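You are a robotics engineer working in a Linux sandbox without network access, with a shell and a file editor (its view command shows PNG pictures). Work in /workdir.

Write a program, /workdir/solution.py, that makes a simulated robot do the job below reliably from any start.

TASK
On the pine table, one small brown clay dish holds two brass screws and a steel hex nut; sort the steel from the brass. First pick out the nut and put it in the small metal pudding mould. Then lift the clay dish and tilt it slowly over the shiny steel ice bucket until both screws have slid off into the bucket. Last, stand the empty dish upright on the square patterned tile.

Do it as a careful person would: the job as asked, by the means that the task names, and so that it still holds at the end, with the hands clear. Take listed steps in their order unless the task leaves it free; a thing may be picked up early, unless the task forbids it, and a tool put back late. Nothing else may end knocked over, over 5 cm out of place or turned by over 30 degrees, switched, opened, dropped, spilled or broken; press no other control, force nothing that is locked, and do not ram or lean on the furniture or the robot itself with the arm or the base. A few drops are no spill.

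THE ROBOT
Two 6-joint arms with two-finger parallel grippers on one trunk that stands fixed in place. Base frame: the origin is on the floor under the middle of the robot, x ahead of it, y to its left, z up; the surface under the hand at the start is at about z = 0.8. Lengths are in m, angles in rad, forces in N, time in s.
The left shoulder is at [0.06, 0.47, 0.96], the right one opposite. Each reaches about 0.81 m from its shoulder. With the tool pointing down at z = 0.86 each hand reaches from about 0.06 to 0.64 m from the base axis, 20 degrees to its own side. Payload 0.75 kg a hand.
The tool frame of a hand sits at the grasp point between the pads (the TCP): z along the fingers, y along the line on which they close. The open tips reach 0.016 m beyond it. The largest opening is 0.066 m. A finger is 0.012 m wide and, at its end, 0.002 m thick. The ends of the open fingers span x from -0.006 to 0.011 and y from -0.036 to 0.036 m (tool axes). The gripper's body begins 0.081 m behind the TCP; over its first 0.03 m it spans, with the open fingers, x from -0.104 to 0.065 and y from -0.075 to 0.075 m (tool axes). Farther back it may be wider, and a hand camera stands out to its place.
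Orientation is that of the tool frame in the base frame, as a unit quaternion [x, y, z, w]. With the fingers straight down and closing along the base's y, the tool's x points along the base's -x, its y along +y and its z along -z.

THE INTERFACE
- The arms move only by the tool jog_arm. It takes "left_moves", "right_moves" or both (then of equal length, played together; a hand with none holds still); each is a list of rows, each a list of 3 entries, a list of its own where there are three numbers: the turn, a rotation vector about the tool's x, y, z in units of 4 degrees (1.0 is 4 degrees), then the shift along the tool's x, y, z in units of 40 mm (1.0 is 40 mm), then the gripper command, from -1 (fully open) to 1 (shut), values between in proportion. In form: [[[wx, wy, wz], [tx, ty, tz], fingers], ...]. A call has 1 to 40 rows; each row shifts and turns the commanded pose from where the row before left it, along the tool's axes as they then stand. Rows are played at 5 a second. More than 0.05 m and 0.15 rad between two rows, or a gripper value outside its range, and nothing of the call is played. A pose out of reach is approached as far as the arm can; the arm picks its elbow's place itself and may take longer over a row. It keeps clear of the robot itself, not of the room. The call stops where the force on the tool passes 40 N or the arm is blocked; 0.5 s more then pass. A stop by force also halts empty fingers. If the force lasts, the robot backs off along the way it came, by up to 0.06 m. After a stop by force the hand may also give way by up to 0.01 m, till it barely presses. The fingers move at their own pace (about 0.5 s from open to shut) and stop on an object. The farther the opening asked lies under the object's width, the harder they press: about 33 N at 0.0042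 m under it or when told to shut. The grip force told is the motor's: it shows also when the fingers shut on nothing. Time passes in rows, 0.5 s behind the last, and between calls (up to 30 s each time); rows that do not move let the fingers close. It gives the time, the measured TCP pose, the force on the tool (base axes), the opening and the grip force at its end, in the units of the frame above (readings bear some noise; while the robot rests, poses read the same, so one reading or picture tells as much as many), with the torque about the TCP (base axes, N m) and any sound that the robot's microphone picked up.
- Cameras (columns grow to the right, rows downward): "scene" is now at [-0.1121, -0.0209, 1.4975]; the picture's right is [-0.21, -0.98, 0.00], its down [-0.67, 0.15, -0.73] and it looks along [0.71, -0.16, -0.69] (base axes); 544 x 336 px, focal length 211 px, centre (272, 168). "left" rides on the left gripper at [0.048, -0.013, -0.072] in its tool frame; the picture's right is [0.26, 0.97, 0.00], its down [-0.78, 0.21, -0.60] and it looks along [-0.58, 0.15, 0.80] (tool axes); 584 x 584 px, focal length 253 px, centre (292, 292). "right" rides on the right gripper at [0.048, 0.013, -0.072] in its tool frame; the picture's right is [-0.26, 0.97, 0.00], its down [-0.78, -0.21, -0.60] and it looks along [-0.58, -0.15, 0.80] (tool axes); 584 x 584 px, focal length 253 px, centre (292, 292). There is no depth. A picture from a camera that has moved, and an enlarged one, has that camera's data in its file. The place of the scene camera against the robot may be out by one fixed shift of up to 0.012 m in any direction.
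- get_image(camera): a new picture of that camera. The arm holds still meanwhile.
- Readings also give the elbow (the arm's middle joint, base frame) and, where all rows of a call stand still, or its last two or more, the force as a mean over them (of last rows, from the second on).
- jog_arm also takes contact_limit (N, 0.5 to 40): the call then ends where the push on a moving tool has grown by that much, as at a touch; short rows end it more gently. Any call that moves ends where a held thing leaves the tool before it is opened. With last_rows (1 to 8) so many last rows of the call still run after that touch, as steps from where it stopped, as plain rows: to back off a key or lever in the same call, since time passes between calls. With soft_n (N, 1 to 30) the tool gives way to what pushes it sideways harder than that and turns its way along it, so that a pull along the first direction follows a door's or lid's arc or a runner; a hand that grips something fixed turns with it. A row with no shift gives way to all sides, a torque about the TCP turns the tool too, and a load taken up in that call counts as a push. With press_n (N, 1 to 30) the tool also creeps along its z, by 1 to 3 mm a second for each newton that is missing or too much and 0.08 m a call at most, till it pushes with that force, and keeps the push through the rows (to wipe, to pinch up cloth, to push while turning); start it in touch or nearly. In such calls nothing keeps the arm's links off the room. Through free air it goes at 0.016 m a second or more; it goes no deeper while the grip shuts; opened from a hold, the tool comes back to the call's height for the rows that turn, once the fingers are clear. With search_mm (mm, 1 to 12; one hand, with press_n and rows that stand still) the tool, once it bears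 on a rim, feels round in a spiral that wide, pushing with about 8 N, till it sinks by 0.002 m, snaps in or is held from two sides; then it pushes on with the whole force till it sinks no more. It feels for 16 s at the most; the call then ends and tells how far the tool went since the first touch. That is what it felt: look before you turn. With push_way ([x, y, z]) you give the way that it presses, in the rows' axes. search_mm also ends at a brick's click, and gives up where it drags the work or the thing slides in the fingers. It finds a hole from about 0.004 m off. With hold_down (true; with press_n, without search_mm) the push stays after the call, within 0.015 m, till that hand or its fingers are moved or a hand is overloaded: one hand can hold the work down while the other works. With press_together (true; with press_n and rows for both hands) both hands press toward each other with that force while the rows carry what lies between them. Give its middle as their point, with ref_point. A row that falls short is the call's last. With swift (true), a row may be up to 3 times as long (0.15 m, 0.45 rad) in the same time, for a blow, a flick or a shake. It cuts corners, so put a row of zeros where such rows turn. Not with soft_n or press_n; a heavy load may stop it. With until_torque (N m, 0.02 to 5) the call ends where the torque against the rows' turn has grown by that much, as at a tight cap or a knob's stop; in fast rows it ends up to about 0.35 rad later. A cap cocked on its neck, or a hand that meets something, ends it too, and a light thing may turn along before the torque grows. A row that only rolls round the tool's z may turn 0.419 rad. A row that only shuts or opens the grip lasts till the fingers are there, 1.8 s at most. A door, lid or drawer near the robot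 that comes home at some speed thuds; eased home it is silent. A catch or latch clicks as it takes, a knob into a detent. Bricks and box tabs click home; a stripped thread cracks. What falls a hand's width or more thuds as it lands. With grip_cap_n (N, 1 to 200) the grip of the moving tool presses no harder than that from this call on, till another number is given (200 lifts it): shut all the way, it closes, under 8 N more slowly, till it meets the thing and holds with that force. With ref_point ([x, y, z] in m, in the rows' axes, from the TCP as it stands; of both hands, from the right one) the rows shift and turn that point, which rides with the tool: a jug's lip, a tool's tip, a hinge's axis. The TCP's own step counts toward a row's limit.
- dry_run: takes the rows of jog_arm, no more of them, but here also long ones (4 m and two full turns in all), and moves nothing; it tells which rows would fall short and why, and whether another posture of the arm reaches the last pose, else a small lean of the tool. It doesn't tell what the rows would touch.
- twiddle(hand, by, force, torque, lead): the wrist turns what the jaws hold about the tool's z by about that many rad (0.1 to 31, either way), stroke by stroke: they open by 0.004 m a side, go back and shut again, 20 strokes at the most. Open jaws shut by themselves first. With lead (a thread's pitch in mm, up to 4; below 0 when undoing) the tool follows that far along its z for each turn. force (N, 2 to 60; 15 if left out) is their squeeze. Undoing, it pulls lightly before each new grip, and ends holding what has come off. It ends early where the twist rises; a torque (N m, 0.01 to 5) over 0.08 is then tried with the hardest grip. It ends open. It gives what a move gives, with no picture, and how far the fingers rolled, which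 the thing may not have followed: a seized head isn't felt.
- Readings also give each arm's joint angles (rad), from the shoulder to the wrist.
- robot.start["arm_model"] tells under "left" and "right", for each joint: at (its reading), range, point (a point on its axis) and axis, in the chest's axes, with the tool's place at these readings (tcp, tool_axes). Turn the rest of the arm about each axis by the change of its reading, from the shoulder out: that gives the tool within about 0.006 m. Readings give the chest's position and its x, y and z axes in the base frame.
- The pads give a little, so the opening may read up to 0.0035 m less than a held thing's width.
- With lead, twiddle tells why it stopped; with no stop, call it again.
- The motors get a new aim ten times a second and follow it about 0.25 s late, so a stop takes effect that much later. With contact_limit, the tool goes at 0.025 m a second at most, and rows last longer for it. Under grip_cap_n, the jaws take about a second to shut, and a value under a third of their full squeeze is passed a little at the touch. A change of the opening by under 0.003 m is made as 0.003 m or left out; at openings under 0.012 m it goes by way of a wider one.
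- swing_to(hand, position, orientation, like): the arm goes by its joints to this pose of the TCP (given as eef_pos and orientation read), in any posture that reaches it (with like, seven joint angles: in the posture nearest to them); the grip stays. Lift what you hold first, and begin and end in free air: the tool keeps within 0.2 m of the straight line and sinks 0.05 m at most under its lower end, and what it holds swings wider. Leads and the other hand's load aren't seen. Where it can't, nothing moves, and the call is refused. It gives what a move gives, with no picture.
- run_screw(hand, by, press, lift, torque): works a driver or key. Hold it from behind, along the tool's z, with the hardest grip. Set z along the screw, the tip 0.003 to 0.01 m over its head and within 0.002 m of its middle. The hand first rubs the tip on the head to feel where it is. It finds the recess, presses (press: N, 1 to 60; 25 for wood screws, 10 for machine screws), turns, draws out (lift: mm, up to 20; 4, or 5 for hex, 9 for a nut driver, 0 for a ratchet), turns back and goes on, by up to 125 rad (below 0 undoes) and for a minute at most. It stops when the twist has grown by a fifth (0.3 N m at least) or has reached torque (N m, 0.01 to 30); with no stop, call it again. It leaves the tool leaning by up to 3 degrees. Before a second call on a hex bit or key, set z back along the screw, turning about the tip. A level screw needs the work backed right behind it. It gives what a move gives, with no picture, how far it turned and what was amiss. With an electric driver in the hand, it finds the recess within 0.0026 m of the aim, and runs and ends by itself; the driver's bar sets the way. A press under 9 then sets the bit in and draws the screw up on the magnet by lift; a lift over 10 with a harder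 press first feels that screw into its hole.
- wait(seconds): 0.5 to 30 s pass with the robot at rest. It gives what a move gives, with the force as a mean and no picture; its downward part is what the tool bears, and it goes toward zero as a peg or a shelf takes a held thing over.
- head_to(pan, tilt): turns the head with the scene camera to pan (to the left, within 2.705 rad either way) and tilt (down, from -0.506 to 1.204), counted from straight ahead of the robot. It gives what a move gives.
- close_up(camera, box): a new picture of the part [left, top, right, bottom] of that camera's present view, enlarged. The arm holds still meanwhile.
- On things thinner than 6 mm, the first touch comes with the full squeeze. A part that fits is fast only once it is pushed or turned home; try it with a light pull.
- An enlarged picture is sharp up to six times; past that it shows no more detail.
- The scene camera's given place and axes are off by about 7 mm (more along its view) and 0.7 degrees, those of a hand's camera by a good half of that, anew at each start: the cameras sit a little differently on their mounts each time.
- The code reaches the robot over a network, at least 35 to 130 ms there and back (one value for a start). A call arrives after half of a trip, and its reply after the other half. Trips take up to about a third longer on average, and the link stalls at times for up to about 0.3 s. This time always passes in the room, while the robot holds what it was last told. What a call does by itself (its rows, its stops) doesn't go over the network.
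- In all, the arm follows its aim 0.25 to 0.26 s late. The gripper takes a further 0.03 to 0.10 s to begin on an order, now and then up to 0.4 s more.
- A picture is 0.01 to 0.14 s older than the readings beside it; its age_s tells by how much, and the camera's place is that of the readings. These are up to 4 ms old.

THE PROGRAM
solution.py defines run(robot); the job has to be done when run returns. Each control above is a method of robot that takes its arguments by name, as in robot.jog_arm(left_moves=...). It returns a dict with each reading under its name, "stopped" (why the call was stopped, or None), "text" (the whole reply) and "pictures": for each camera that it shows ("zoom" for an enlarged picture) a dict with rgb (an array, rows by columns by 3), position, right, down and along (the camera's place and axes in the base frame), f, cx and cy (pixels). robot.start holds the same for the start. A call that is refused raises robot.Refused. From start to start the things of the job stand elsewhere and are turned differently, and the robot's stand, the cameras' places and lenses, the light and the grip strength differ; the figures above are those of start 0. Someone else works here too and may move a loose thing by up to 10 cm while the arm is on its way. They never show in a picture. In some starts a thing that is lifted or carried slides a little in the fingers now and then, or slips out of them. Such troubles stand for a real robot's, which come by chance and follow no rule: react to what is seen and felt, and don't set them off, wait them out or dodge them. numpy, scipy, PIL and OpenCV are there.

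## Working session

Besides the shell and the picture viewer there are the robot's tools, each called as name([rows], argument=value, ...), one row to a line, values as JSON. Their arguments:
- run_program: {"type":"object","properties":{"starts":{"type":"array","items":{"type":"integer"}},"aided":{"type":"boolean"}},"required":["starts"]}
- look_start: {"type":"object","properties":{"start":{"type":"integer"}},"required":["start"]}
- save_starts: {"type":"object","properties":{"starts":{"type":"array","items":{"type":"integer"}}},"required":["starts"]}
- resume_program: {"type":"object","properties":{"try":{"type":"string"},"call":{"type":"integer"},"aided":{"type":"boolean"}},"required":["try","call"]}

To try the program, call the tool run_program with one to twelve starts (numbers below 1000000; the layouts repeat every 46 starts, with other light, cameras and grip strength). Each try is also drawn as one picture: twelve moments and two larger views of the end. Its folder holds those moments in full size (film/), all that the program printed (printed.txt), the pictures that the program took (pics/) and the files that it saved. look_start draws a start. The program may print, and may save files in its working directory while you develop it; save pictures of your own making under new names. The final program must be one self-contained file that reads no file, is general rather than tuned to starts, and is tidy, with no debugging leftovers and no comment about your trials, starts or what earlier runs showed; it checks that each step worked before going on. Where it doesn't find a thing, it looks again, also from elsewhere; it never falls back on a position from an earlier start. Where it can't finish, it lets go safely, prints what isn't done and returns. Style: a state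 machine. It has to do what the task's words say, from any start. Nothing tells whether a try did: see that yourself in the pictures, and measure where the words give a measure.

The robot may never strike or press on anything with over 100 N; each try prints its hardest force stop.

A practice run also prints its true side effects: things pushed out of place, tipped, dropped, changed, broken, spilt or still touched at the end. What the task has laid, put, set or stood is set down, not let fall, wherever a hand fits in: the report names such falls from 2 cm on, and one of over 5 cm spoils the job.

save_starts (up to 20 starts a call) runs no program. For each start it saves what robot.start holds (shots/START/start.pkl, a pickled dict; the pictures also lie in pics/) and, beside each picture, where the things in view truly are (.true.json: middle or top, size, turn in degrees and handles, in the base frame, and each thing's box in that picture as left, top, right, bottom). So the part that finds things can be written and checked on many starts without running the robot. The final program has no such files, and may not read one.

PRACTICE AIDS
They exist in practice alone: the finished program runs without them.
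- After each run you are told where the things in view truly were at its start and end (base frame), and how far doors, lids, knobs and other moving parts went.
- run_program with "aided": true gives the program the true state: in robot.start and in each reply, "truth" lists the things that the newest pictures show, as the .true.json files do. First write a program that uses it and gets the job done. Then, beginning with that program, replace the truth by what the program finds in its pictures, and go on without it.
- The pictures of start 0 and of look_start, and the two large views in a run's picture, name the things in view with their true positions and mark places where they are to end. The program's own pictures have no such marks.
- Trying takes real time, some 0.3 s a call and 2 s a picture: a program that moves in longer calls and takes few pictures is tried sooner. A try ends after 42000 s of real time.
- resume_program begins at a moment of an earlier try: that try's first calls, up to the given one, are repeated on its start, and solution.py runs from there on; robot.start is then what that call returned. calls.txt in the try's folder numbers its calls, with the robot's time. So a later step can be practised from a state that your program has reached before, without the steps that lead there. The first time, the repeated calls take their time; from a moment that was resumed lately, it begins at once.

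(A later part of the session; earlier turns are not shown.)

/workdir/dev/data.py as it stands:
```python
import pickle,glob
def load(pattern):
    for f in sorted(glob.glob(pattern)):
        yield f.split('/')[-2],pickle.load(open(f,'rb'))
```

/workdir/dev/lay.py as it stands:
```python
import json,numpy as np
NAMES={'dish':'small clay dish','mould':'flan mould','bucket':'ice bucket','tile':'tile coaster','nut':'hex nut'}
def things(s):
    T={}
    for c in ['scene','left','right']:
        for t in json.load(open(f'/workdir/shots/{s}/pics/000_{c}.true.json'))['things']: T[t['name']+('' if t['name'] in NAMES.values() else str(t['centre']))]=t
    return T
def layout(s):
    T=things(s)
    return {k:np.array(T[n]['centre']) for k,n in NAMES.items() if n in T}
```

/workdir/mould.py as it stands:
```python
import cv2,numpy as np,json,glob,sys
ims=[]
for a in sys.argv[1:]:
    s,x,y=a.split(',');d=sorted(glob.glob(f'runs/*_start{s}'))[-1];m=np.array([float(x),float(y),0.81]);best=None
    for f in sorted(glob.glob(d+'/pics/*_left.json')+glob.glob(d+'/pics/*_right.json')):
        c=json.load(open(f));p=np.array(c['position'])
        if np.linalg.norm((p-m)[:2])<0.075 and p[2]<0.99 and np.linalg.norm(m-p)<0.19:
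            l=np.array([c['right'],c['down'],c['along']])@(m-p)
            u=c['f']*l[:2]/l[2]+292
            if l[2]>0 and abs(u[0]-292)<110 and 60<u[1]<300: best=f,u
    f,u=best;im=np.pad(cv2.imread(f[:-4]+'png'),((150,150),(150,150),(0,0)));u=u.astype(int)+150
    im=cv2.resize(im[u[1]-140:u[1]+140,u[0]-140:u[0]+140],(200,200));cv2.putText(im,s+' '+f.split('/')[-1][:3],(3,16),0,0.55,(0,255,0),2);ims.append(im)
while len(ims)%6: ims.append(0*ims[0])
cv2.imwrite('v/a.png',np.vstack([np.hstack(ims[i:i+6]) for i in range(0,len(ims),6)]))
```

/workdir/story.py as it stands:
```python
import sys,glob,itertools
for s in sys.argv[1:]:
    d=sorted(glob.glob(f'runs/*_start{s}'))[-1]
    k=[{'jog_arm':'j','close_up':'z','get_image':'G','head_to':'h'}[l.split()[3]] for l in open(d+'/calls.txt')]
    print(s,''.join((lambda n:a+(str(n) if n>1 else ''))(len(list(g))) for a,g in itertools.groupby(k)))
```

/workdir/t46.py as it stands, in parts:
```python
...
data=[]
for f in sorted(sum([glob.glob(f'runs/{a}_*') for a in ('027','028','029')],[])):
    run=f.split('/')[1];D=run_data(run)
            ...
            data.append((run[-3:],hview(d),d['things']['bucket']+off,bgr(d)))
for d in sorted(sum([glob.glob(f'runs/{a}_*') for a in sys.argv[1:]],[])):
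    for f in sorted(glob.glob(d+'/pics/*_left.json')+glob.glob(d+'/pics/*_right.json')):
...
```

View /workdir/runs/040_start407/film.png

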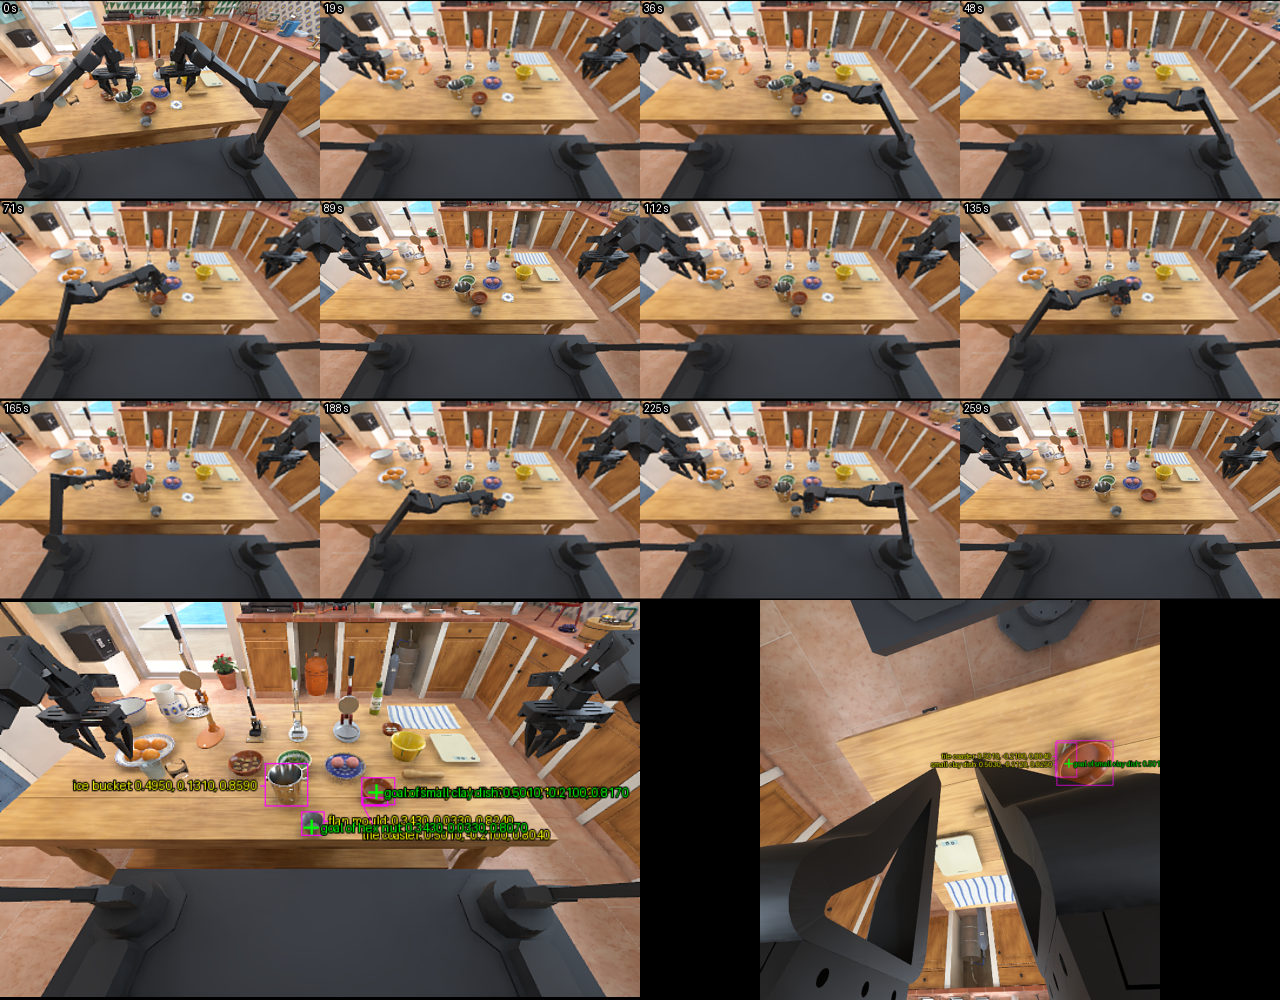

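run_program(starts=[460,461,462,463,464,465,466,467,468,469,470,471])

```text
start 460: the program ran to its end; ended at 142 s after 127 calls; force stops 0; side effects: none; picture: runs/041_start460/film.png
truly, at the start (base frame, m): flan mould middle [0.381, -0.036, 0.824], turned 66.0 degrees; small clay dish middle [0.52, -0.122, 0.817], turned 90.0 degrees; ice bucket middle [0.56, 0.048, 0.859], turned 90.0 degrees; brass screw middle [0.519, -0.142, 0.81], turned 96.0 degrees; tile coaster middle [0.537, -0.261, 0.804], turned 41.0 degrees
truly, at the end (base frame, m): hex nut middle [0.385, -0.034, 0.808], turned 74.0 degrees; flan mould middle [0.381, -0.036, 0.824], turned 66.0 degrees; small clay dish middle [0.538, -0.261, 0.825], turned 2.0 degrees; ice bucket middle [0.56, 0.048, 0.859], turned 90.0 degrees; brass screw middle [0.547, 0.032, 0.807], turned -26.0 degrees; brass screw middle [0.571, 0.065, 0.807], turned -165.0 degrees; tile coaster middle [0.537, -0.261, 0.804], turned 41.0 degrees
truly, parts that move: olive pitter lever turns from 0 (shut) to 80 (open) degrees: -0 at the start, -0 to -0 on the way, -0 at the end; almond cracker lever turns from 0 (shut) to 80 (open) degrees: -0 at the start, -0 to -0 on the way, -0 at the end

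start 461: the program ran to its end; ended at 188 s after 167 calls; force stops 0; side effects: none; picture: runs/041_start461/film.png
truly, at the start (base frame, m): hex nut middle [0.587, 0.01, 0.81], turned 93.0 degrees; flan mould middle [0.37, 0.162, 0.824], turned 179.0 degrees; small clay dish middle [0.576, 0.01, 0.817], turned 90.0 degrees; ice bucket middle [0.604, 0.222, 0.859], turned -2.0 degrees; brass screw middle [0.568, 0.033, 0.81], turned 89.0 degrees; brass screw middle [0.575, -0.01, 0.81], turned 96.0 degrees; tile coaster middle [0.517, -0.137, 0.804], turned 55.0 degrees
truly, at the end (base frame, m): flan mould middle [0.37, 0.162, 0.824], turned 179.0 degrees; small clay dish middle [0.522, -0.139, 0.825], turned 82.0 degrees; ice bucket middle [0.604, 0.222, 0.859], turned -2.0 degrees; brass screw middle [0.599, 0.216, 0.808], turned 131.0 degrees; brass screw middle [0.61, 0.238, 0.807], turned -37.0 degrees; tile coaster middle [0.517, -0.137, 0.804], turned 55.0 degrees
truly, parts that move: olive pitter lever turns from 0 (shut) to 80 (open) degrees: -0 at the start, -0 to -0 on the way, -0 at the end; burger press lever turns from 0 (shut) to 80 (open) degrees: -0 at the start, -0 to -0 on the way, -0 at the end; almond cracker lever turns from 0 (shut) to 80 (open) degrees: -0 at the start, -0 to -0 on the way, -0 at the end

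start 462: the program ran to its end; ended at 239 s after 210 calls; force stops 0; side effects: none; picture: runs/041_start462/film.png
truly, at the start (base frame, m): hex nut middle [0.531, -0.077, 0.81], turned 93.0 degrees; flan mould middle [0.38, 0.095, 0.824], turned -55.0 degrees; small clay dish middle [0.52, -0.077, 0.817], turned 90.0 degrees; ice bucket middle [0.56, 0.093, 0.859], turned 90.0 degrees; brass screw middle [0.512, -0.054, 0.81], turned 89.0 degrees; brass screw middle [0.519, -0.097, 0.81], turned 96.0 degrees; tile coaster middle [0.492, -0.223, 0.804], turned -91.0 degrees
truly, at the end (base frame, m): hex nut middle [0.381, 0.111, 0.808], turned 126.0 degrees; flan mould middle [0.379, 0.099, 0.824], turned -53.0 degrees; small clay dish middle [0.485, -0.219, 0.825], turned 8.0 degrees; ice bucket middle [0.56, 0.093, 0.859], turned 90.0 degrees; brass screw middle [0.575, 0.078, 0.808], turned -86.0 degrees; brass screw middle [0.581, 0.095, 0.815], turned -32.0 degrees; tile coaster middle [0.492, -0.223, 0.804], turned -91.0 degrees
truly, parts that move: olive pitter lever turns from 0 (shut) to 80 (open) degrees: -0 at the start, -0 to -0 on the way, -0 at the end; almond cracker lever turns from 0 (shut) to 80 (open) degrees: -0 at the start, -0 to -0 on the way, -0 at the end

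start 463: the program ran to its end; ended at 194 s after 169 calls; force stops 0; side effects: none; picture: runs/041_start463/film.png
truly, at the start (base frame, m): flan mould middle [0.352, 0.351, 0.824], turned -121.0 degrees; small clay dish middle [0.459, 0.06, 0.817], turned 90.0 degrees; ice bucket middle [0.499, 0.23, 0.859], turned 90.0 degrees; tile coaster middle [0.418, -0.206, 0.804], turned -166.0 degrees
truly, at the end (base frame, m): hex nut middle [0.359, 0.351, 0.808], turned 69.0 degrees; flan mould middle [0.352, 0.351, 0.824], turned -121.0 degrees; small clay dish middle [0.427, -0.208, 0.825], turned -62.0 degrees; ice bucket middle [0.499, 0.23, 0.859], turned 90.0 degrees; brass screw middle [0.488, 0.205, 0.813], turned 133.0 degrees; brass screw middle [0.504, 0.216, 0.807], turned 67.0 degrees; tile coaster middle [0.418, -0.206, 0.804], turned -166.0 degrees

start 464: the program ran to its end; ended at 137 s after 126 calls; force stops 0; side effects: none; picture: runs/041_start464/film.png
truly, at the start (base frame, m): flan mould middle [0.351, 0.313, 0.824], turned 2.0 degrees; small clay dish middle [0.52, 0.172, 0.817], turned 90.0 degrees; ice bucket middle [0.556, 0.354, 0.859], turned -99.0 degrees; tile coaster middle [0.43, 0.021, 0.804], turned 62.0 degrees
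truly, at the end (base frame, m): hex nut middle [0.357, 0.316, 0.808], turned 76.0 degrees; flan mould middle [0.353, 0.315, 0.824], turned 1.0 degrees; small clay dish middle [0.431, 0.019, 0.825], turned 88.0 degrees; ice bucket middle [0.556, 0.354, 0.859], turned -99.0 degrees; brass screw middle [0.537, 0.356, 0.808], turned 144.0 degrees; brass screw middle [0.564, 0.363, 0.808], turned 90.0 degrees; tile coaster middle [0.43, 0.021, 0.804], turned 62.0 degrees
truly, parts that move: almond cracker lever turns from 0 (shut) to 80 (open) degrees: -0 at the start, -0 to -0 on the way, -0 at the end

start 465: the program ran to its end; ended at 177 s after 159 calls; force stops 0; side effects: none; picture: runs/041_start465/film.png
truly, at the start (base frame, m): hex nut middle [0.531, 0.086, 0.81], turned 93.0 degrees; flan mould middle [0.34, 0.225, 0.824], turned -163.0 degrees; small clay dish middle [0.52, 0.086, 0.817], turned 90.0 degrees; ice bucket middle [0.567, 0.37, 0.859], turned 88.0 degrees; brass screw middle [0.512, 0.109, 0.81], turned 89.0 degrees; brass screw middle [0.519, 0.066, 0.81], turned 96.0 degrees; tile coaster middle [0.455, -0.113, 0.804], turned -45.0 degrees
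truly, at the end (base frame, m): hex nut middle [0.341, 0.224, 0.808], turned 72.0 degrees; flan mould middle [0.34, 0.225, 0.824], turned -163.0 degrees; small clay dish middle [0.455, -0.115, 0.825], turned 17.0 degrees; ice bucket middle [0.567, 0.37, 0.859], turned 88.0 degrees; brass screw middle [0.553, 0.374, 0.808], turned -137.0 degrees; brass screw middle [0.589, 0.369, 0.807], turned 111.0 degrees; tile coaster middle [0.455, -0.113, 0.804], turned -45.0 degrees
truly, parts that move: almond cracker lever turns from 0 (shut) to 80 (open) degrees: -0 at the start, -0 to -0 on the way, -0 at the end

start 466: the program ran to its end; ended at 187 s after 169 calls; force stops 0; side effects: none; picture: runs/041_start466/film.png
truly, at the start (base frame, m): hex nut middle [0.477, -0.09, 0.81], turned 93.0 degrees; flan mould middle [0.342, 0.111, 0.824], turned -113.0 degrees; small clay dish middle [0.466, -0.09, 0.817], turned 90.0 degrees; ice bucket middle [0.506, 0.08, 0.859], turned 90.0 degrees; brass screw middle [0.458, -0.067, 0.81], turned 89.0 degrees; brass screw middle [0.465, -0.11, 0.81], turned 96.0 degrees; tile coaster middle [0.444, -0.215, 0.804], turned 177.0 degrees
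truly, at the end (base frame, m): hex nut middle [0.341, 0.121, 0.808], turned 169.0 degrees; flan mould middle [0.342, 0.113, 0.824], turned -111.0 degrees; small clay dish middle [0.445, -0.211, 0.825], turned 25.0 degrees; ice bucket middle [0.506, 0.08, 0.859], turned 90.0 degrees; brass screw middle [0.512, 0.107, 0.808], turned -175.0 degrees; brass screw middle [0.506, 0.079, 0.808], turned 101.0 degrees; tile coaster middle [0.444, -0.215, 0.804], turned 178.0 degrees

start 467: the program ran to its end; ended at 226 s after 212 calls; force stops 0; side effects: none; picture: runs/041_start467/film.png
truly, at the start (base frame, m): hex nut middle [0.531, -0.037, 0.81], turned 93.0 degrees; flan mould middle [0.342, 0.244, 0.824], turned -40.0 degrees; small clay dish middle [0.52, -0.037, 0.817], turned 90.0 degrees; ice bucket middle [0.56, 0.133, 0.859], turned 90.0 degrees; brass screw middle [0.512, -0.014, 0.81], turned 89.0 degrees; brass screw middle [0.519, -0.057, 0.81], turned 96.0 degrees; tile coaster middle [0.486, -0.309, 0.804], turned 108.0 degrees
truly, at the end (base frame, m): hex nut middle [0.343, 0.239, 0.808], turned 45.0 degrees; flan mould middle [0.342, 0.244, 0.824], turned -40.0 degrees; small clay dish middle [0.482, -0.304, 0.825], turned 13.0 degrees; ice bucket middle [0.56, 0.133, 0.859], turned 90.0 degrees; brass screw middle [0.582, 0.124, 0.807], turned -105.0 degrees; brass screw middle [0.545, 0.122, 0.807], turned -12.0 degrees; tile coaster middle [0.486, -0.309, 0.804], turned 108.0 degrees

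start 468: the program ran to its end; ended at 192 s after 168 calls; force stops 0; side effects: none; picture: runs/041_start468/film.png
truly, at the start (base frame, m): flan mould middle [0.369, 0.179, 0.824], turned -41.0 degrees; small clay dish middle [0.52, 0.023, 0.817], turned 90.0 degrees; ice bucket middle [0.56, 0.193, 0.859], turned 90.0 degrees; tile coaster middle [0.404, -0.169, 0.804], turned 78.0 degrees
truly, at the end (base frame, m): flan mould middle [0.369, 0.179, 0.824], turned -41.0 degrees; small clay dish middle [0.403, -0.172, 0.825], turned -16.0 degrees; ice bucket middle [0.56, 0.193, 0.859], turned 90.0 degrees; brass screw middle [0.552, 0.197, 0.808], turned -143.0 degrees; brass screw middle [0.537, 0.212, 0.807], turned 53.0 degrees; tile coaster middle [0.404, -0.169, 0.804], turned 78.0 degrees

start 469: the program ran to its end; ended at 185 s after 167 calls; force stops 0; side effects: none; picture: runs/041_start469/film.png
truly, at the start (base frame, m): hex nut middle [0.531, 0.016, 0.81], turned 93.0 degrees; flan mould middle [0.4, 0.151, 0.824], turned -81.0 degrees; small clay dish middle [0.52, 0.016, 0.817], turned 90.0 degrees; ice bucket middle [0.559, 0.204, 0.859], turned 82.0 degrees; brass screw middle [0.512, 0.039, 0.81], turned 89.0 degrees; brass screw middle [0.519, -0.004, 0.81], turned 96.0 degrees; tile coaster middle [0.524, -0.172, 0.804], turned 7.0 degrees
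truly, at the end (base frame, m): hex nut middle [0.39, 0.153, 0.808], turned 99.0 degrees; flan mould middle [0.4, 0.151, 0.824], turned -81.0 degrees; small clay dish middle [0.518, -0.171, 0.825], turned 30.0 degrees; ice bucket middle [0.559, 0.204, 0.859], turned 82.0 degrees; brass screw middle [0.541, 0.195, 0.808], turned -111.0 degrees; brass screw middle [0.555, 0.218, 0.808], turned 88.0 degrees; tile coaster middle [0.524, -0.172, 0.804], turned 7.0 degrees
truly, parts that move: almond cracker lever turns from 0 (shut) to 80 (open) degrees: -0 at the start, -0 to -0 on the way, -0 at the end

start 470: the program ran to its end; ended at 147 s after 129 calls; force stops 0; side effects: none; picture: runs/041_start470/film.png
truly, at the start (base frame, m): flan mould middle [0.385, 0.245, 0.824], turned -110.0 degrees; small clay dish middle [0.52, 0.104, 0.817], turned 90.0 degrees; ice bucket middle [0.556, 0.319, 0.859], turned -82.0 degrees; tile coaster middle [0.455, -0.023, 0.804], turned -99.0 degrees
truly, at the end (base frame, m): hex nut middle [0.385, 0.245, 0.808], turned -11.0 degrees; flan mould middle [0.385, 0.245, 0.824], turned -110.0 degrees; small clay dish middle [0.453, -0.027, 0.825], turned 69.0 degrees; ice bucket middle [0.556, 0.319, 0.859], turned -82.0 degrees; brass screw middle [0.573, 0.343, 0.808], turned -39.0 degrees; brass screw middle [0.552, 0.321, 0.807], turned 33.0 degrees; tile coaster middle [0.455, -0.023, 0.804], turned -99.0 degrees
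truly, parts that move: almond cracker lever turns from 0 (shut) to 80 (open) degrees: -0 at the start, -0 to -0 on the way, -0 at the end

start 471: the program ran to its end; ended at 139 s after 125 calls; force stops 0; side effects: none; picture: runs/041_start471/film.png
truly, at the start (base frame, m): hex nut middle [0.531, 0.088, 0.81], turned 93.0 degrees; flan mould middle [0.406, 0.221, 0.824], turned 177.0 degrees; small clay dish middle [0.52, 0.088, 0.817], turned 90.0 degrees; ice bucket middle [0.56, 0.258, 0.859], turned 90.0 degrees; brass screw middle [0.512, 0.111, 0.81], turned 89.0 degrees; tile coaster middle [0.428, -0.061, 0.804], turned -162.0 degrees
truly, at the end (base frame, m): flan mould middle [0.406, 0.221, 0.824], turned 177.0 degrees; small clay dish middle [0.425, -0.066, 0.825], turned 69.0 degrees; ice bucket middle [0.56, 0.258, 0.859], turned 90.0 degrees; brass screw middle [0.556, 0.23, 0.808], turned -14.0 degrees; brass screw middle [0.543, 0.245, 0.807], turned -8.0 degrees; tile coaster middle [0.428, -0.061, 0.804], turned -162.0 degrees
truly, parts that move: almond cracker lever turns from 0 (shut) to 80 (open) degrees: -0 at the start, -0 to -0 on the way, -0 at the end
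```

```bash
cd /workdir && python mould.py 379,0.406,0.221 461,0.37,0.162 468,0.369,0.179 471,0.406,0.221
```

```text
(no output)
```

View /workdir/v/a.png

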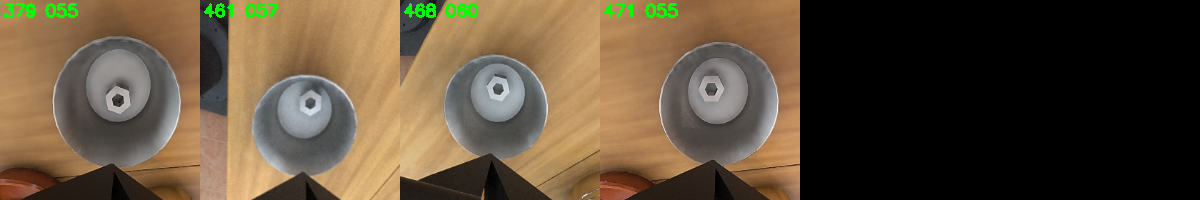

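run_program(starts=[472,473,474,475,476,477,478,479,480,481,482,483])

```text
start 472: the program ran to its end; ended at 216 s after 188 calls; force stops 0; side effects: none; picture: runs/042_start472/film.png
truly, at the start (base frame, m): hex nut middle [0.494, 0.01, 0.81], turned 93.0 degrees; flan mould middle [0.367, 0.209, 0.824], turned 84.0 degrees; small clay dish middle [0.483, 0.01, 0.817], turned 90.0 degrees; ice bucket middle [0.523, 0.18, 0.859], turned 90.0 degrees; brass screw middle [0.475, 0.033, 0.81], turned 89.0 degrees; tile coaster middle [0.391, -0.185, 0.804], turned -15.0 degrees
truly, at the end (base frame, m): flan mould middle [0.367, 0.209, 0.824], turned 84.0 degrees; small clay dish middle [0.396, -0.188, 0.825], turned -42.0 degrees; ice bucket middle [0.523, 0.18, 0.859], turned 90.0 degrees; brass screw middle [0.545, 0.166, 0.808], turned 64.0 degrees; brass screw middle [0.543, 0.201, 0.807], turned -38.0 degrees; tile coaster middle [0.391, -0.185, 0.804], turned -15.0 degrees
Setback: the dish is not where it was

start 473: the program ran to its end; ended at 372 s after 317 calls; force stops 0; side effects: none; picture: runs/042_start473/film.png
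truly, at the start (base frame, m): hex nut middle [0.581, -0.017, 0.81], turned 93.0 degrees; flan mould middle [0.449, 0.003, 0.824], turned -93.0 degrees; small clay dish middle [0.57, -0.017, 0.817], turned 90.0 degrees; ice bucket middle [0.61, 0.153, 0.859], turned 90.0 degrees; brass screw middle [0.562, 0.006, 0.81], turned 89.0 degrees; brass screw middle [0.569, -0.037, 0.81], turned 96.0 degrees; tile coaster middle [0.459, -0.197, 0.804], turned 172.0 degrees
truly, at the end (base frame, m): flan mould middle [0.449, 0.003, 0.824], turned -93.0 degrees; small clay dish middle [0.457, -0.193, 0.825], turned 74.0 degrees; ice bucket middle [0.61, 0.153, 0.859], turned 90.0 degrees; tile coaster middle [0.459, -0.197, 0.804], turned 172.0 degrees
Setback: the dish is not where it was

start 474: the program ran to its end; ended at 200 s after 183 calls; force stops 0; side effects: none; picture: runs/042_start474/film.png
truly, at the start (base frame, m): hex nut middle [0.455, -0.09, 0.81], turned 93.0 degrees; flan mould middle [0.369, 0.045, 0.824], turned -174.0 degrees; small clay dish middle [0.444, -0.09, 0.817], turned 90.0 degrees; ice bucket middle [0.484, 0.08, 0.859], turned 90.0 degrees; brass screw middle [0.436, -0.067, 0.81], turned 89.0 degrees; brass screw middle [0.443, -0.11, 0.81], turned 96.0 degrees; tile coaster middle [0.398, -0.297, 0.804], turned 127.0 degrees
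truly, at the end (base frame, m): hex nut middle [0.379, 0.052, 0.808], turned 90.0 degrees; flan mould middle [0.369, 0.045, 0.824], turned -174.0 degrees; small clay dish middle [0.395, -0.296, 0.825], turned -7.0 degrees; ice bucket middle [0.479, 0.173, 0.859], turned 90.0 degrees; brass screw middle [0.466, 0.173, 0.807], turned -141.0 degrees; brass screw middle [0.496, 0.189, 0.807], turned -48.0 degrees; tile coaster middle [0.398, -0.297, 0.804], turned 127.0 degrees
Setback: the bucket is not where it was

start 475: the program ran to its end; ended at 176 s after 162 calls; force stops 0; side effects: none; picture: runs/042_start475/film.png
truly, at the start (base frame, m): hex nut middle [0.531, -0.078, 0.81], turned 93.0 degrees; flan mould middle [0.371, 0.12, 0.824], turned -116.0 degrees; small clay dish middle [0.52, -0.078, 0.817], turned 90.0 degrees; ice bucket middle [0.56, 0.092, 0.859], turned 90.0 degrees; brass screw middle [0.519, -0.098, 0.81], turned 96.0 degrees; tile coaster middle [0.487, -0.26, 0.804], turned -105.0 degrees
truly, at the end (base frame, m): hex nut middle [0.379, 0.13, 0.808], turned 117.0 degrees; flan mould middle [0.371, 0.119, 0.824], turned -116.0 degrees; small clay dish middle [0.484, -0.258, 0.825], turned 11.0 degrees; ice bucket middle [0.56, 0.092, 0.859], turned 90.0 degrees; brass screw middle [0.551, 0.09, 0.808], turned -8.0 degrees; brass screw middle [0.54, 0.075, 0.808], turned -25.0 degrees; tile coaster middle [0.487, -0.26, 0.804], turned -105.0 degrees
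truly, parts that move: olive pitter lever turns from 0 (shut) to 80 (open) degrees: -0 at the start, -0 to -0 on the way, -0 at the end; almond cracker lever turns from 0 (shut) to 80 (open) degrees: -0 at the start, -0 to -0 on the way, -0 at the end

start 476: the program ran to its end; ended at 193 s after 163 calls; force stops 0; side effects: none; picture: runs/042_start476/film.png
truly, at the start (base frame, m): hex nut middle [0.531, -0.056, 0.81], turned 93.0 degrees; flan mould middle [0.392, 0.243, 0.824], turned 79.0 degrees; small clay dish middle [0.52, -0.057, 0.817], turned 90.0 degrees; ice bucket middle [0.56, 0.113, 0.859], turned 90.0 degrees; brass screw middle [0.512, -0.034, 0.81], turned 89.0 degrees; brass screw middle [0.519, -0.077, 0.81], turned 96.0 degrees; tile coaster middle [0.544, -0.234, 0.804], turned -142.0 degrees
truly, at the end (base frame, m): hex nut middle [0.38, 0.244, 0.808], turned 119.0 degrees; flan mould middle [0.392, 0.243, 0.824], turned 79.0 degrees; small clay dish middle [0.545, -0.234, 0.825], turned 20.0 degrees; ice bucket middle [0.56, 0.113, 0.859], turned 90.0 degrees; brass screw middle [0.555, 0.097, 0.808], turned 76.0 degrees; brass screw middle [0.536, 0.108, 0.807], turned 88.0 degrees; tile coaster middle [0.544, -0.234, 0.804], turned -142.0 degrees
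truly, parts that move: almond cracker lever turns from 0 (shut) to 80 (open) degrees: -0 at the start, -0 to -0 on the way, -0 at the end

start 477: the program ran to its end; ended at 210 s after 192 calls; force stops 0; side effects: none; picture: runs/042_start477/film.png
truly, at the start (base frame, m): hex nut middle [0.531, -0.02, 0.81], turned 93.0 degrees; flan mould middle [0.388, 0.147, 0.824], turned 133.0 degrees; small clay dish middle [0.52, -0.02, 0.817], turned 90.0 degrees; ice bucket middle [0.56, 0.15, 0.859], turned 90.0 degrees; brass screw middle [0.512, 0.003, 0.81], turned 89.0 degrees; brass screw middle [0.519, -0.04, 0.81], turned 96.0 degrees; tile coaster middle [0.503, -0.294, 0.804], turned 94.0 degrees
truly, at the end (base frame, m): flan mould middle [0.388, 0.147, 0.824], turned 133.0 degrees; small clay dish middle [0.499, -0.294, 0.825], turned 12.0 degrees; ice bucket middle [0.56, 0.15, 0.859], turned 90.0 degrees; brass screw middle [0.566, 0.14, 0.808], turned 146.0 degrees; brass screw middle [0.557, 0.161, 0.807], turned 180.0 degrees; tile coaster middle [0.503, -0.294, 0.804], turned 94.0 degrees
truly, parts that move: almond cracker lever turns from 0 (shut) to 80 (open) degrees: -0 at the start, -0 to -0 on the way, -0 at the end
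Setback: the right camera does not find the dish standing

start 478: the program ran to its end; ended at 143 s after 130 calls; force stops 0; side effects: none; picture: runs/042_start478/film.png
truly, at the start (base frame, m): flan mould middle [0.354, 0.134, 0.824], turned -108.0 degrees; small clay dish middle [0.52, 0.041, 0.817], turned 90.0 degrees; ice bucket middle [0.56, 0.211, 0.859], turned 90.0 degrees; tile coaster middle [0.378, -0.099, 0.804], turned 76.0 degrees
truly, at the end (base frame, m): hex nut middle [0.352, 0.137, 0.808], turned 34.0 degrees; flan mould middle [0.354, 0.134, 0.824], turned -108.0 degrees; small clay dish middle [0.384, -0.091, 0.825], turned 54.0 degrees; ice bucket middle [0.56, 0.211, 0.859], turned 90.0 degrees; brass screw middle [0.555, 0.232, 0.807], turned -141.0 degrees; brass screw middle [0.571, 0.21, 0.807], turned 96.0 degrees; tile coaster middle [0.378, -0.099, 0.804], turned 76.0 degrees
truly, parts that move: almond cracker lever turns from 0 (shut) to 80 (open) degrees: -0 at the start, -0 to -0 on the way, -0 at the end

start 479: the program ran to its end; ended at 180 s after 161 calls; force stops 0; side effects: none; picture: runs/042_start479/film.png
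truly, at the start (base frame, m): hex nut middle [0.531, 0.011, 0.81], turned 93.0 degrees; flan mould middle [0.419, 0.242, 0.824], turned 50.0 degrees; small clay dish middle [0.52, 0.011, 0.817], turned 90.0 degrees; ice bucket middle [0.56, 0.181, 0.859], turned 90.0 degrees; brass screw middle [0.512, 0.034, 0.81], turned 89.0 degrees; tile coaster middle [0.42, -0.164, 0.804], turned -60.0 degrees
truly, at the end (base frame, m): hex nut middle [0.418, 0.236, 0.808], turned 130.0 degrees; flan mould middle [0.419, 0.239, 0.824], turned 47.0 degrees; small clay dish middle [0.413, -0.163, 0.825], turned -24.0 degrees; ice bucket middle [0.56, 0.181, 0.859], turned 90.0 degrees; brass screw middle [0.572, 0.168, 0.808], turned 31.0 degrees; brass screw middle [0.565, 0.181, 0.808], turned -172.0 degrees; tile coaster middle [0.42, -0.164, 0.804], turned -60.0 degrees
truly, parts that move: almond cracker lever turns from 0 (shut) to 80 (open) degrees: -0 at the start, -0 to -0 on the way, -0 at the end

start 480: the program ran to its end; ended at 186 s after 164 calls; force stops 0; side effects: none; picture: runs/042_start480/film.png
truly, at the start (base frame, m): hex nut middle [0.443, -0.04, 0.81], turned 93.0 degrees; flan mould middle [0.346, 0.098, 0.824], turned -43.0 degrees; small clay dish middle [0.432, -0.04, 0.817], turned 90.0 degrees; ice bucket middle [0.472, 0.13, 0.859], turned 90.0 degrees; brass screw middle [0.431, -0.06, 0.81], turned 96.0 degrees; tile coaster middle [0.427, -0.198, 0.804], turned 59.0 degrees
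truly, at the end (base frame, m): hex nut middle [0.353, 0.107, 0.808], turned 120.0 degrees; flan mould middle [0.346, 0.097, 0.824], turned -43.0 degrees; small clay dish middle [0.421, -0.196, 0.825], turned 20.0 degrees; ice bucket middle [0.472, 0.13, 0.859], turned 90.0 degrees; brass screw middle [0.442, 0.123, 0.807], turned 105.0 degrees; brass screw middle [0.473, 0.119, 0.808], turned 46.0 degrees; tile coaster middle [0.427, -0.198, 0.804], turned 59.0 degrees

start 481: the program ran to its end; ended at 217 s after 207 calls; force stops 0; side effects: none; picture: runs/042_start481/film.png
truly, at the start (base frame, m): flan mould middle [0.386, 0.143, 0.824], turned -95.0 degrees; small clay dish middle [0.52, 0.068, 0.817], turned 90.0 degrees; ice bucket middle [0.56, 0.238, 0.859], turned 90.0 degrees; brass screw middle [0.512, 0.091, 0.81], turned 89.0 degrees; tile coaster middle [0.493, -0.119, 0.804], turned -72.0 degrees
truly, at the end (base frame, m): hex nut middle [0.389, 0.145, 0.808], turned 58.0 degrees; flan mould middle [0.386, 0.143, 0.824], turned -95.0 degrees; small clay dish middle [0.486, -0.119, 0.825], turned -43.0 degrees; ice bucket middle [0.56, 0.238, 0.859], turned 90.0 degrees; brass screw middle [0.55, 0.251, 0.808], turned -44.0 degrees; brass screw middle [0.585, 0.24, 0.807], turned -77.0 degrees; tile coaster middle [0.493, -0.119, 0.804], turned -72.0 degrees
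truly, parts that move: almond cracker lever turns from 0 (shut) to 80 (open) degrees: -0 at the start, -0 to -0 on the way, -0 at the end

start 482: the program ran to its end; ended at 181 s after 165 calls; force stops 0; side effects: none; picture: runs/042_start482/film.png
truly, at the start (base frame, m): hex nut middle [0.581, 0.136, 0.81], turned 93.0 degrees; flan mould middle [0.434, 0.293, 0.824], turned 4.0 degrees; small clay dish middle [0.57, 0.136, 0.817], turned 90.0 degrees; ice bucket middle [0.61, 0.306, 0.859], turned 90.0 degrees; brass screw middle [0.562, 0.159, 0.81], turned 89.0 degrees; brass screw middle [0.569, 0.116, 0.81], turned 96.0 degrees; tile coaster middle [0.54, -0.044, 0.804], turned -118.0 degrees
truly, at the end (base frame, m): hex nut middle [0.434, 0.297, 0.808], turned -16.0 degrees; flan mould middle [0.434, 0.293, 0.824], turned 4.0 degrees; small clay dish middle [0.546, -0.038, 0.825], turned 23.0 degrees; ice bucket middle [0.61, 0.306, 0.859], turned 90.0 degrees; tile coaster middle [0.54, -0.044, 0.804], turned -118.0 degrees
truly, parts that move: almond cracker lever turns from 0 (shut) to 80 (open) degrees: -0 at the start, -0 to -0 on the way, -0 at the end

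start 483: the program ran to its end; ended at 133 s after 123 calls; force stops 0; side effects: none; picture: runs/042_start483/film.png
truly, at the start (base frame, m): hex nut middle [0.531, -0.156, 0.81], turned 93.0 degrees; flan mould middle [0.37, 0.023, 0.824], turned -71.0 degrees; small clay dish middle [0.52, -0.157, 0.817], turned 90.0 degrees; ice bucket middle [0.565, 0.041, 0.859], turned 87.0 degrees; brass screw middle [0.512, -0.134, 0.81], turned 89.0 degrees; brass screw middle [0.519, -0.177, 0.81], turned 96.0 degrees; tile coaster middle [0.52, -0.415, 0.804], turned 45.0 degrees
truly, at the end (base frame, m): flan mould middle [0.37, 0.023, 0.824], turned -71.0 degrees; small clay dish middle [0.525, -0.419, 0.825], turned 82.0 degrees; ice bucket middle [0.565, 0.041, 0.859], turned 87.0 degrees; brass screw middle [0.549, 0.026, 0.812], turned 97.0 degrees; brass screw middle [0.555, 0.041, 0.807], turned -7.0 degrees; tile coaster middle [0.52, -0.415, 0.804], turned 45.0 degrees
truly, parts that move: almond cracker lever turns from 0 (shut) to 80 (open) degrees: -0 at the start, -0 to -0 on the way, -0 at the end; olive pitter lever turns from 0 (shut) to 80 (open) degrees: -0 at the start, -0 to -0 on the way, -0 at the end
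```

```bash
cd /workdir && python mould.py 472,0.367,0.209 473,0.449,0.003 477,0.388,0.147 483,0.37,0.023 && cp v/a.png v/m.png && python - <<'EOF'
s=open('t46.py').read()
a=s.index("for f in sorted(sum([glob.glob(f'runs/{a}_*') for a in ('027'");b=s.index("for d in sorted(sum([glob.glob(f'runs/{a}_*') for a in sys.argv")
open('t50.py','w').write(s[:a]+s[b:])
EOF
cat dev/ld.py | head -30; python t50.py 042; python story.py 473 481 462 467; ls -t v | head -3
```

```text
import sys,time,pickle;sys.path.insert(0,'/workdir/dev')
from lay import *
from data import *
for f in ['10_head','20_kin','30_arm','40_vision','50_plan']: exec(open(f'/workdir/src/{f}.py').read())
np.set_printoptions(precision=3,suppress=True,linewidth=200)
def true(r,k):
    t=[t for t in r['truth'] if t['name']==NAMES[k]]
    return at_height(t[0]['centre'],0.8) if t else None
def pic(r): return list(r['pictures'].values())[0]
def pose_of(rd,h):
    axes=Rotation.from_quat(rd[h+'_orientation']).as_matrix();return np.array(rd[h+'_eef_pos'])+axes@TCP_TO_TIP,axes
def run_data(run): return {d['n']:d for d in pickle.load(open(f'/workdir/runs/{run}/log.pkl','rb'))}
def hview(d):
    h=d['cam'];a=d['arms'][h];return hand_view(pic(d['r']),pose_of(d['rd'],h),d['rd'][h+'_finger_gap'],a['err'],a['lean'])
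def bgr(d): return np.ascontiguousarray(pic(d['r'])['rgb'][...,::-1])
def dots(im,v,pts,col=(0,255,0),r=1):
    for p in v.project(np.reshape(pts,(-1,3))): cv2.circle(im,tuple(p.round().astype(int).tolist()),r,col,-1)
def show(ims,cols,f='/workdir/v/a.png',scale=1):
    ims=[np.dstack([(np.clip(i,0,1)*255).astype(np.uint8)]*3) if i.ndim==2 else i for i in ims]
    ims=[cv2.resize(i,None,fx=scale,fy=scale,interpolation=cv2.INTER_AREA) for i in ims]
    h=max(i.shape[0] for i in ims);w=max(i.shape[1] for i in ims);M=np.zeros((-(-len(ims)//cols)*h,cols*w,3),np.uint8)
    for k,i in enumerate(ims): M[k//cols*h:k//cols*h+i.shape[0],k%cols*w:k%cols*w+i.shape[1]]=i
    cv2.imwrite(f,M)
def moves(run):
    last={}
    for n,d in run_data(run).items():
        for t in d['r'].get('truth',[]):
            if t['name'] in list(NAMES.values())[:4]:
                c=np.array(t['centre']);k=t['name']
                if k in last and level(c-last[k][1])>0.012 and not(k==NAMES['dish'] and (c[2]>0.83 or last[k][1][2]>0.83)):
472 2 [339] 0 | 473 3 [366] 140 | 474 2 [145, 181] 18 | 475 3 [192, 175] 62 | 476 2 [168, 183] 0 | 477 2 [189, 179] 46 | 478 2 [325] 0 | 479 2 [363] 0 | 480 2 [199, 160] 0 | 481 2 [246, 189] 0 | 482 2 [149, 193] 0 | 483 2 [384] 3 | 473 jGjGhGz11j2z4Gj5Gj6z4GjGj5Gjz6j2z4GjGj5Gj3Gjz4j8z6j2z4GjGj3Gj3GjGzjzj3G2jz4j10z11j2Gjz11j2z4GjGj2z11j2z4GjGj3Gj4Gjz4j8z11j2z4GjGj4Gj4Gjz4j8z13j2z4GjGj5Gj3Gjz4j9z13
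481 jGjGhGz11j2z4Gj3Gj8z4Gj2Gj5Gjz6j2z4GjGj2Gj3GjGzjzj3G2jz4j9z11j2Gjz11j2z4GjGjGj3Gjz4j9z13j2z4GjGjGj3Gjz4j9z13
462 jGjGhGz11j2z4Gj3Gj9z4Gj3Gj6Gjz6j2z4Gj2Gj3Gj3Gjz4j7z6j2z4Gj2Gj3Gj3GjGzjzj3G2jz4j10z11j2Gjz11j2z4Gj2Gj3Gj3Gjz4j9z13
467 jGjGhGz11j2z4Gj3Gj5z4j8z11j2z4Gj2Gj2Gj12z4GjGj6Gjz6j2z4GjGj2Gj3GjGzjzj3G2jz4j8z11j2Gjz11j2z4GjGj4Gj3Gjz4j9z13
a.png
m.png
199.png
```

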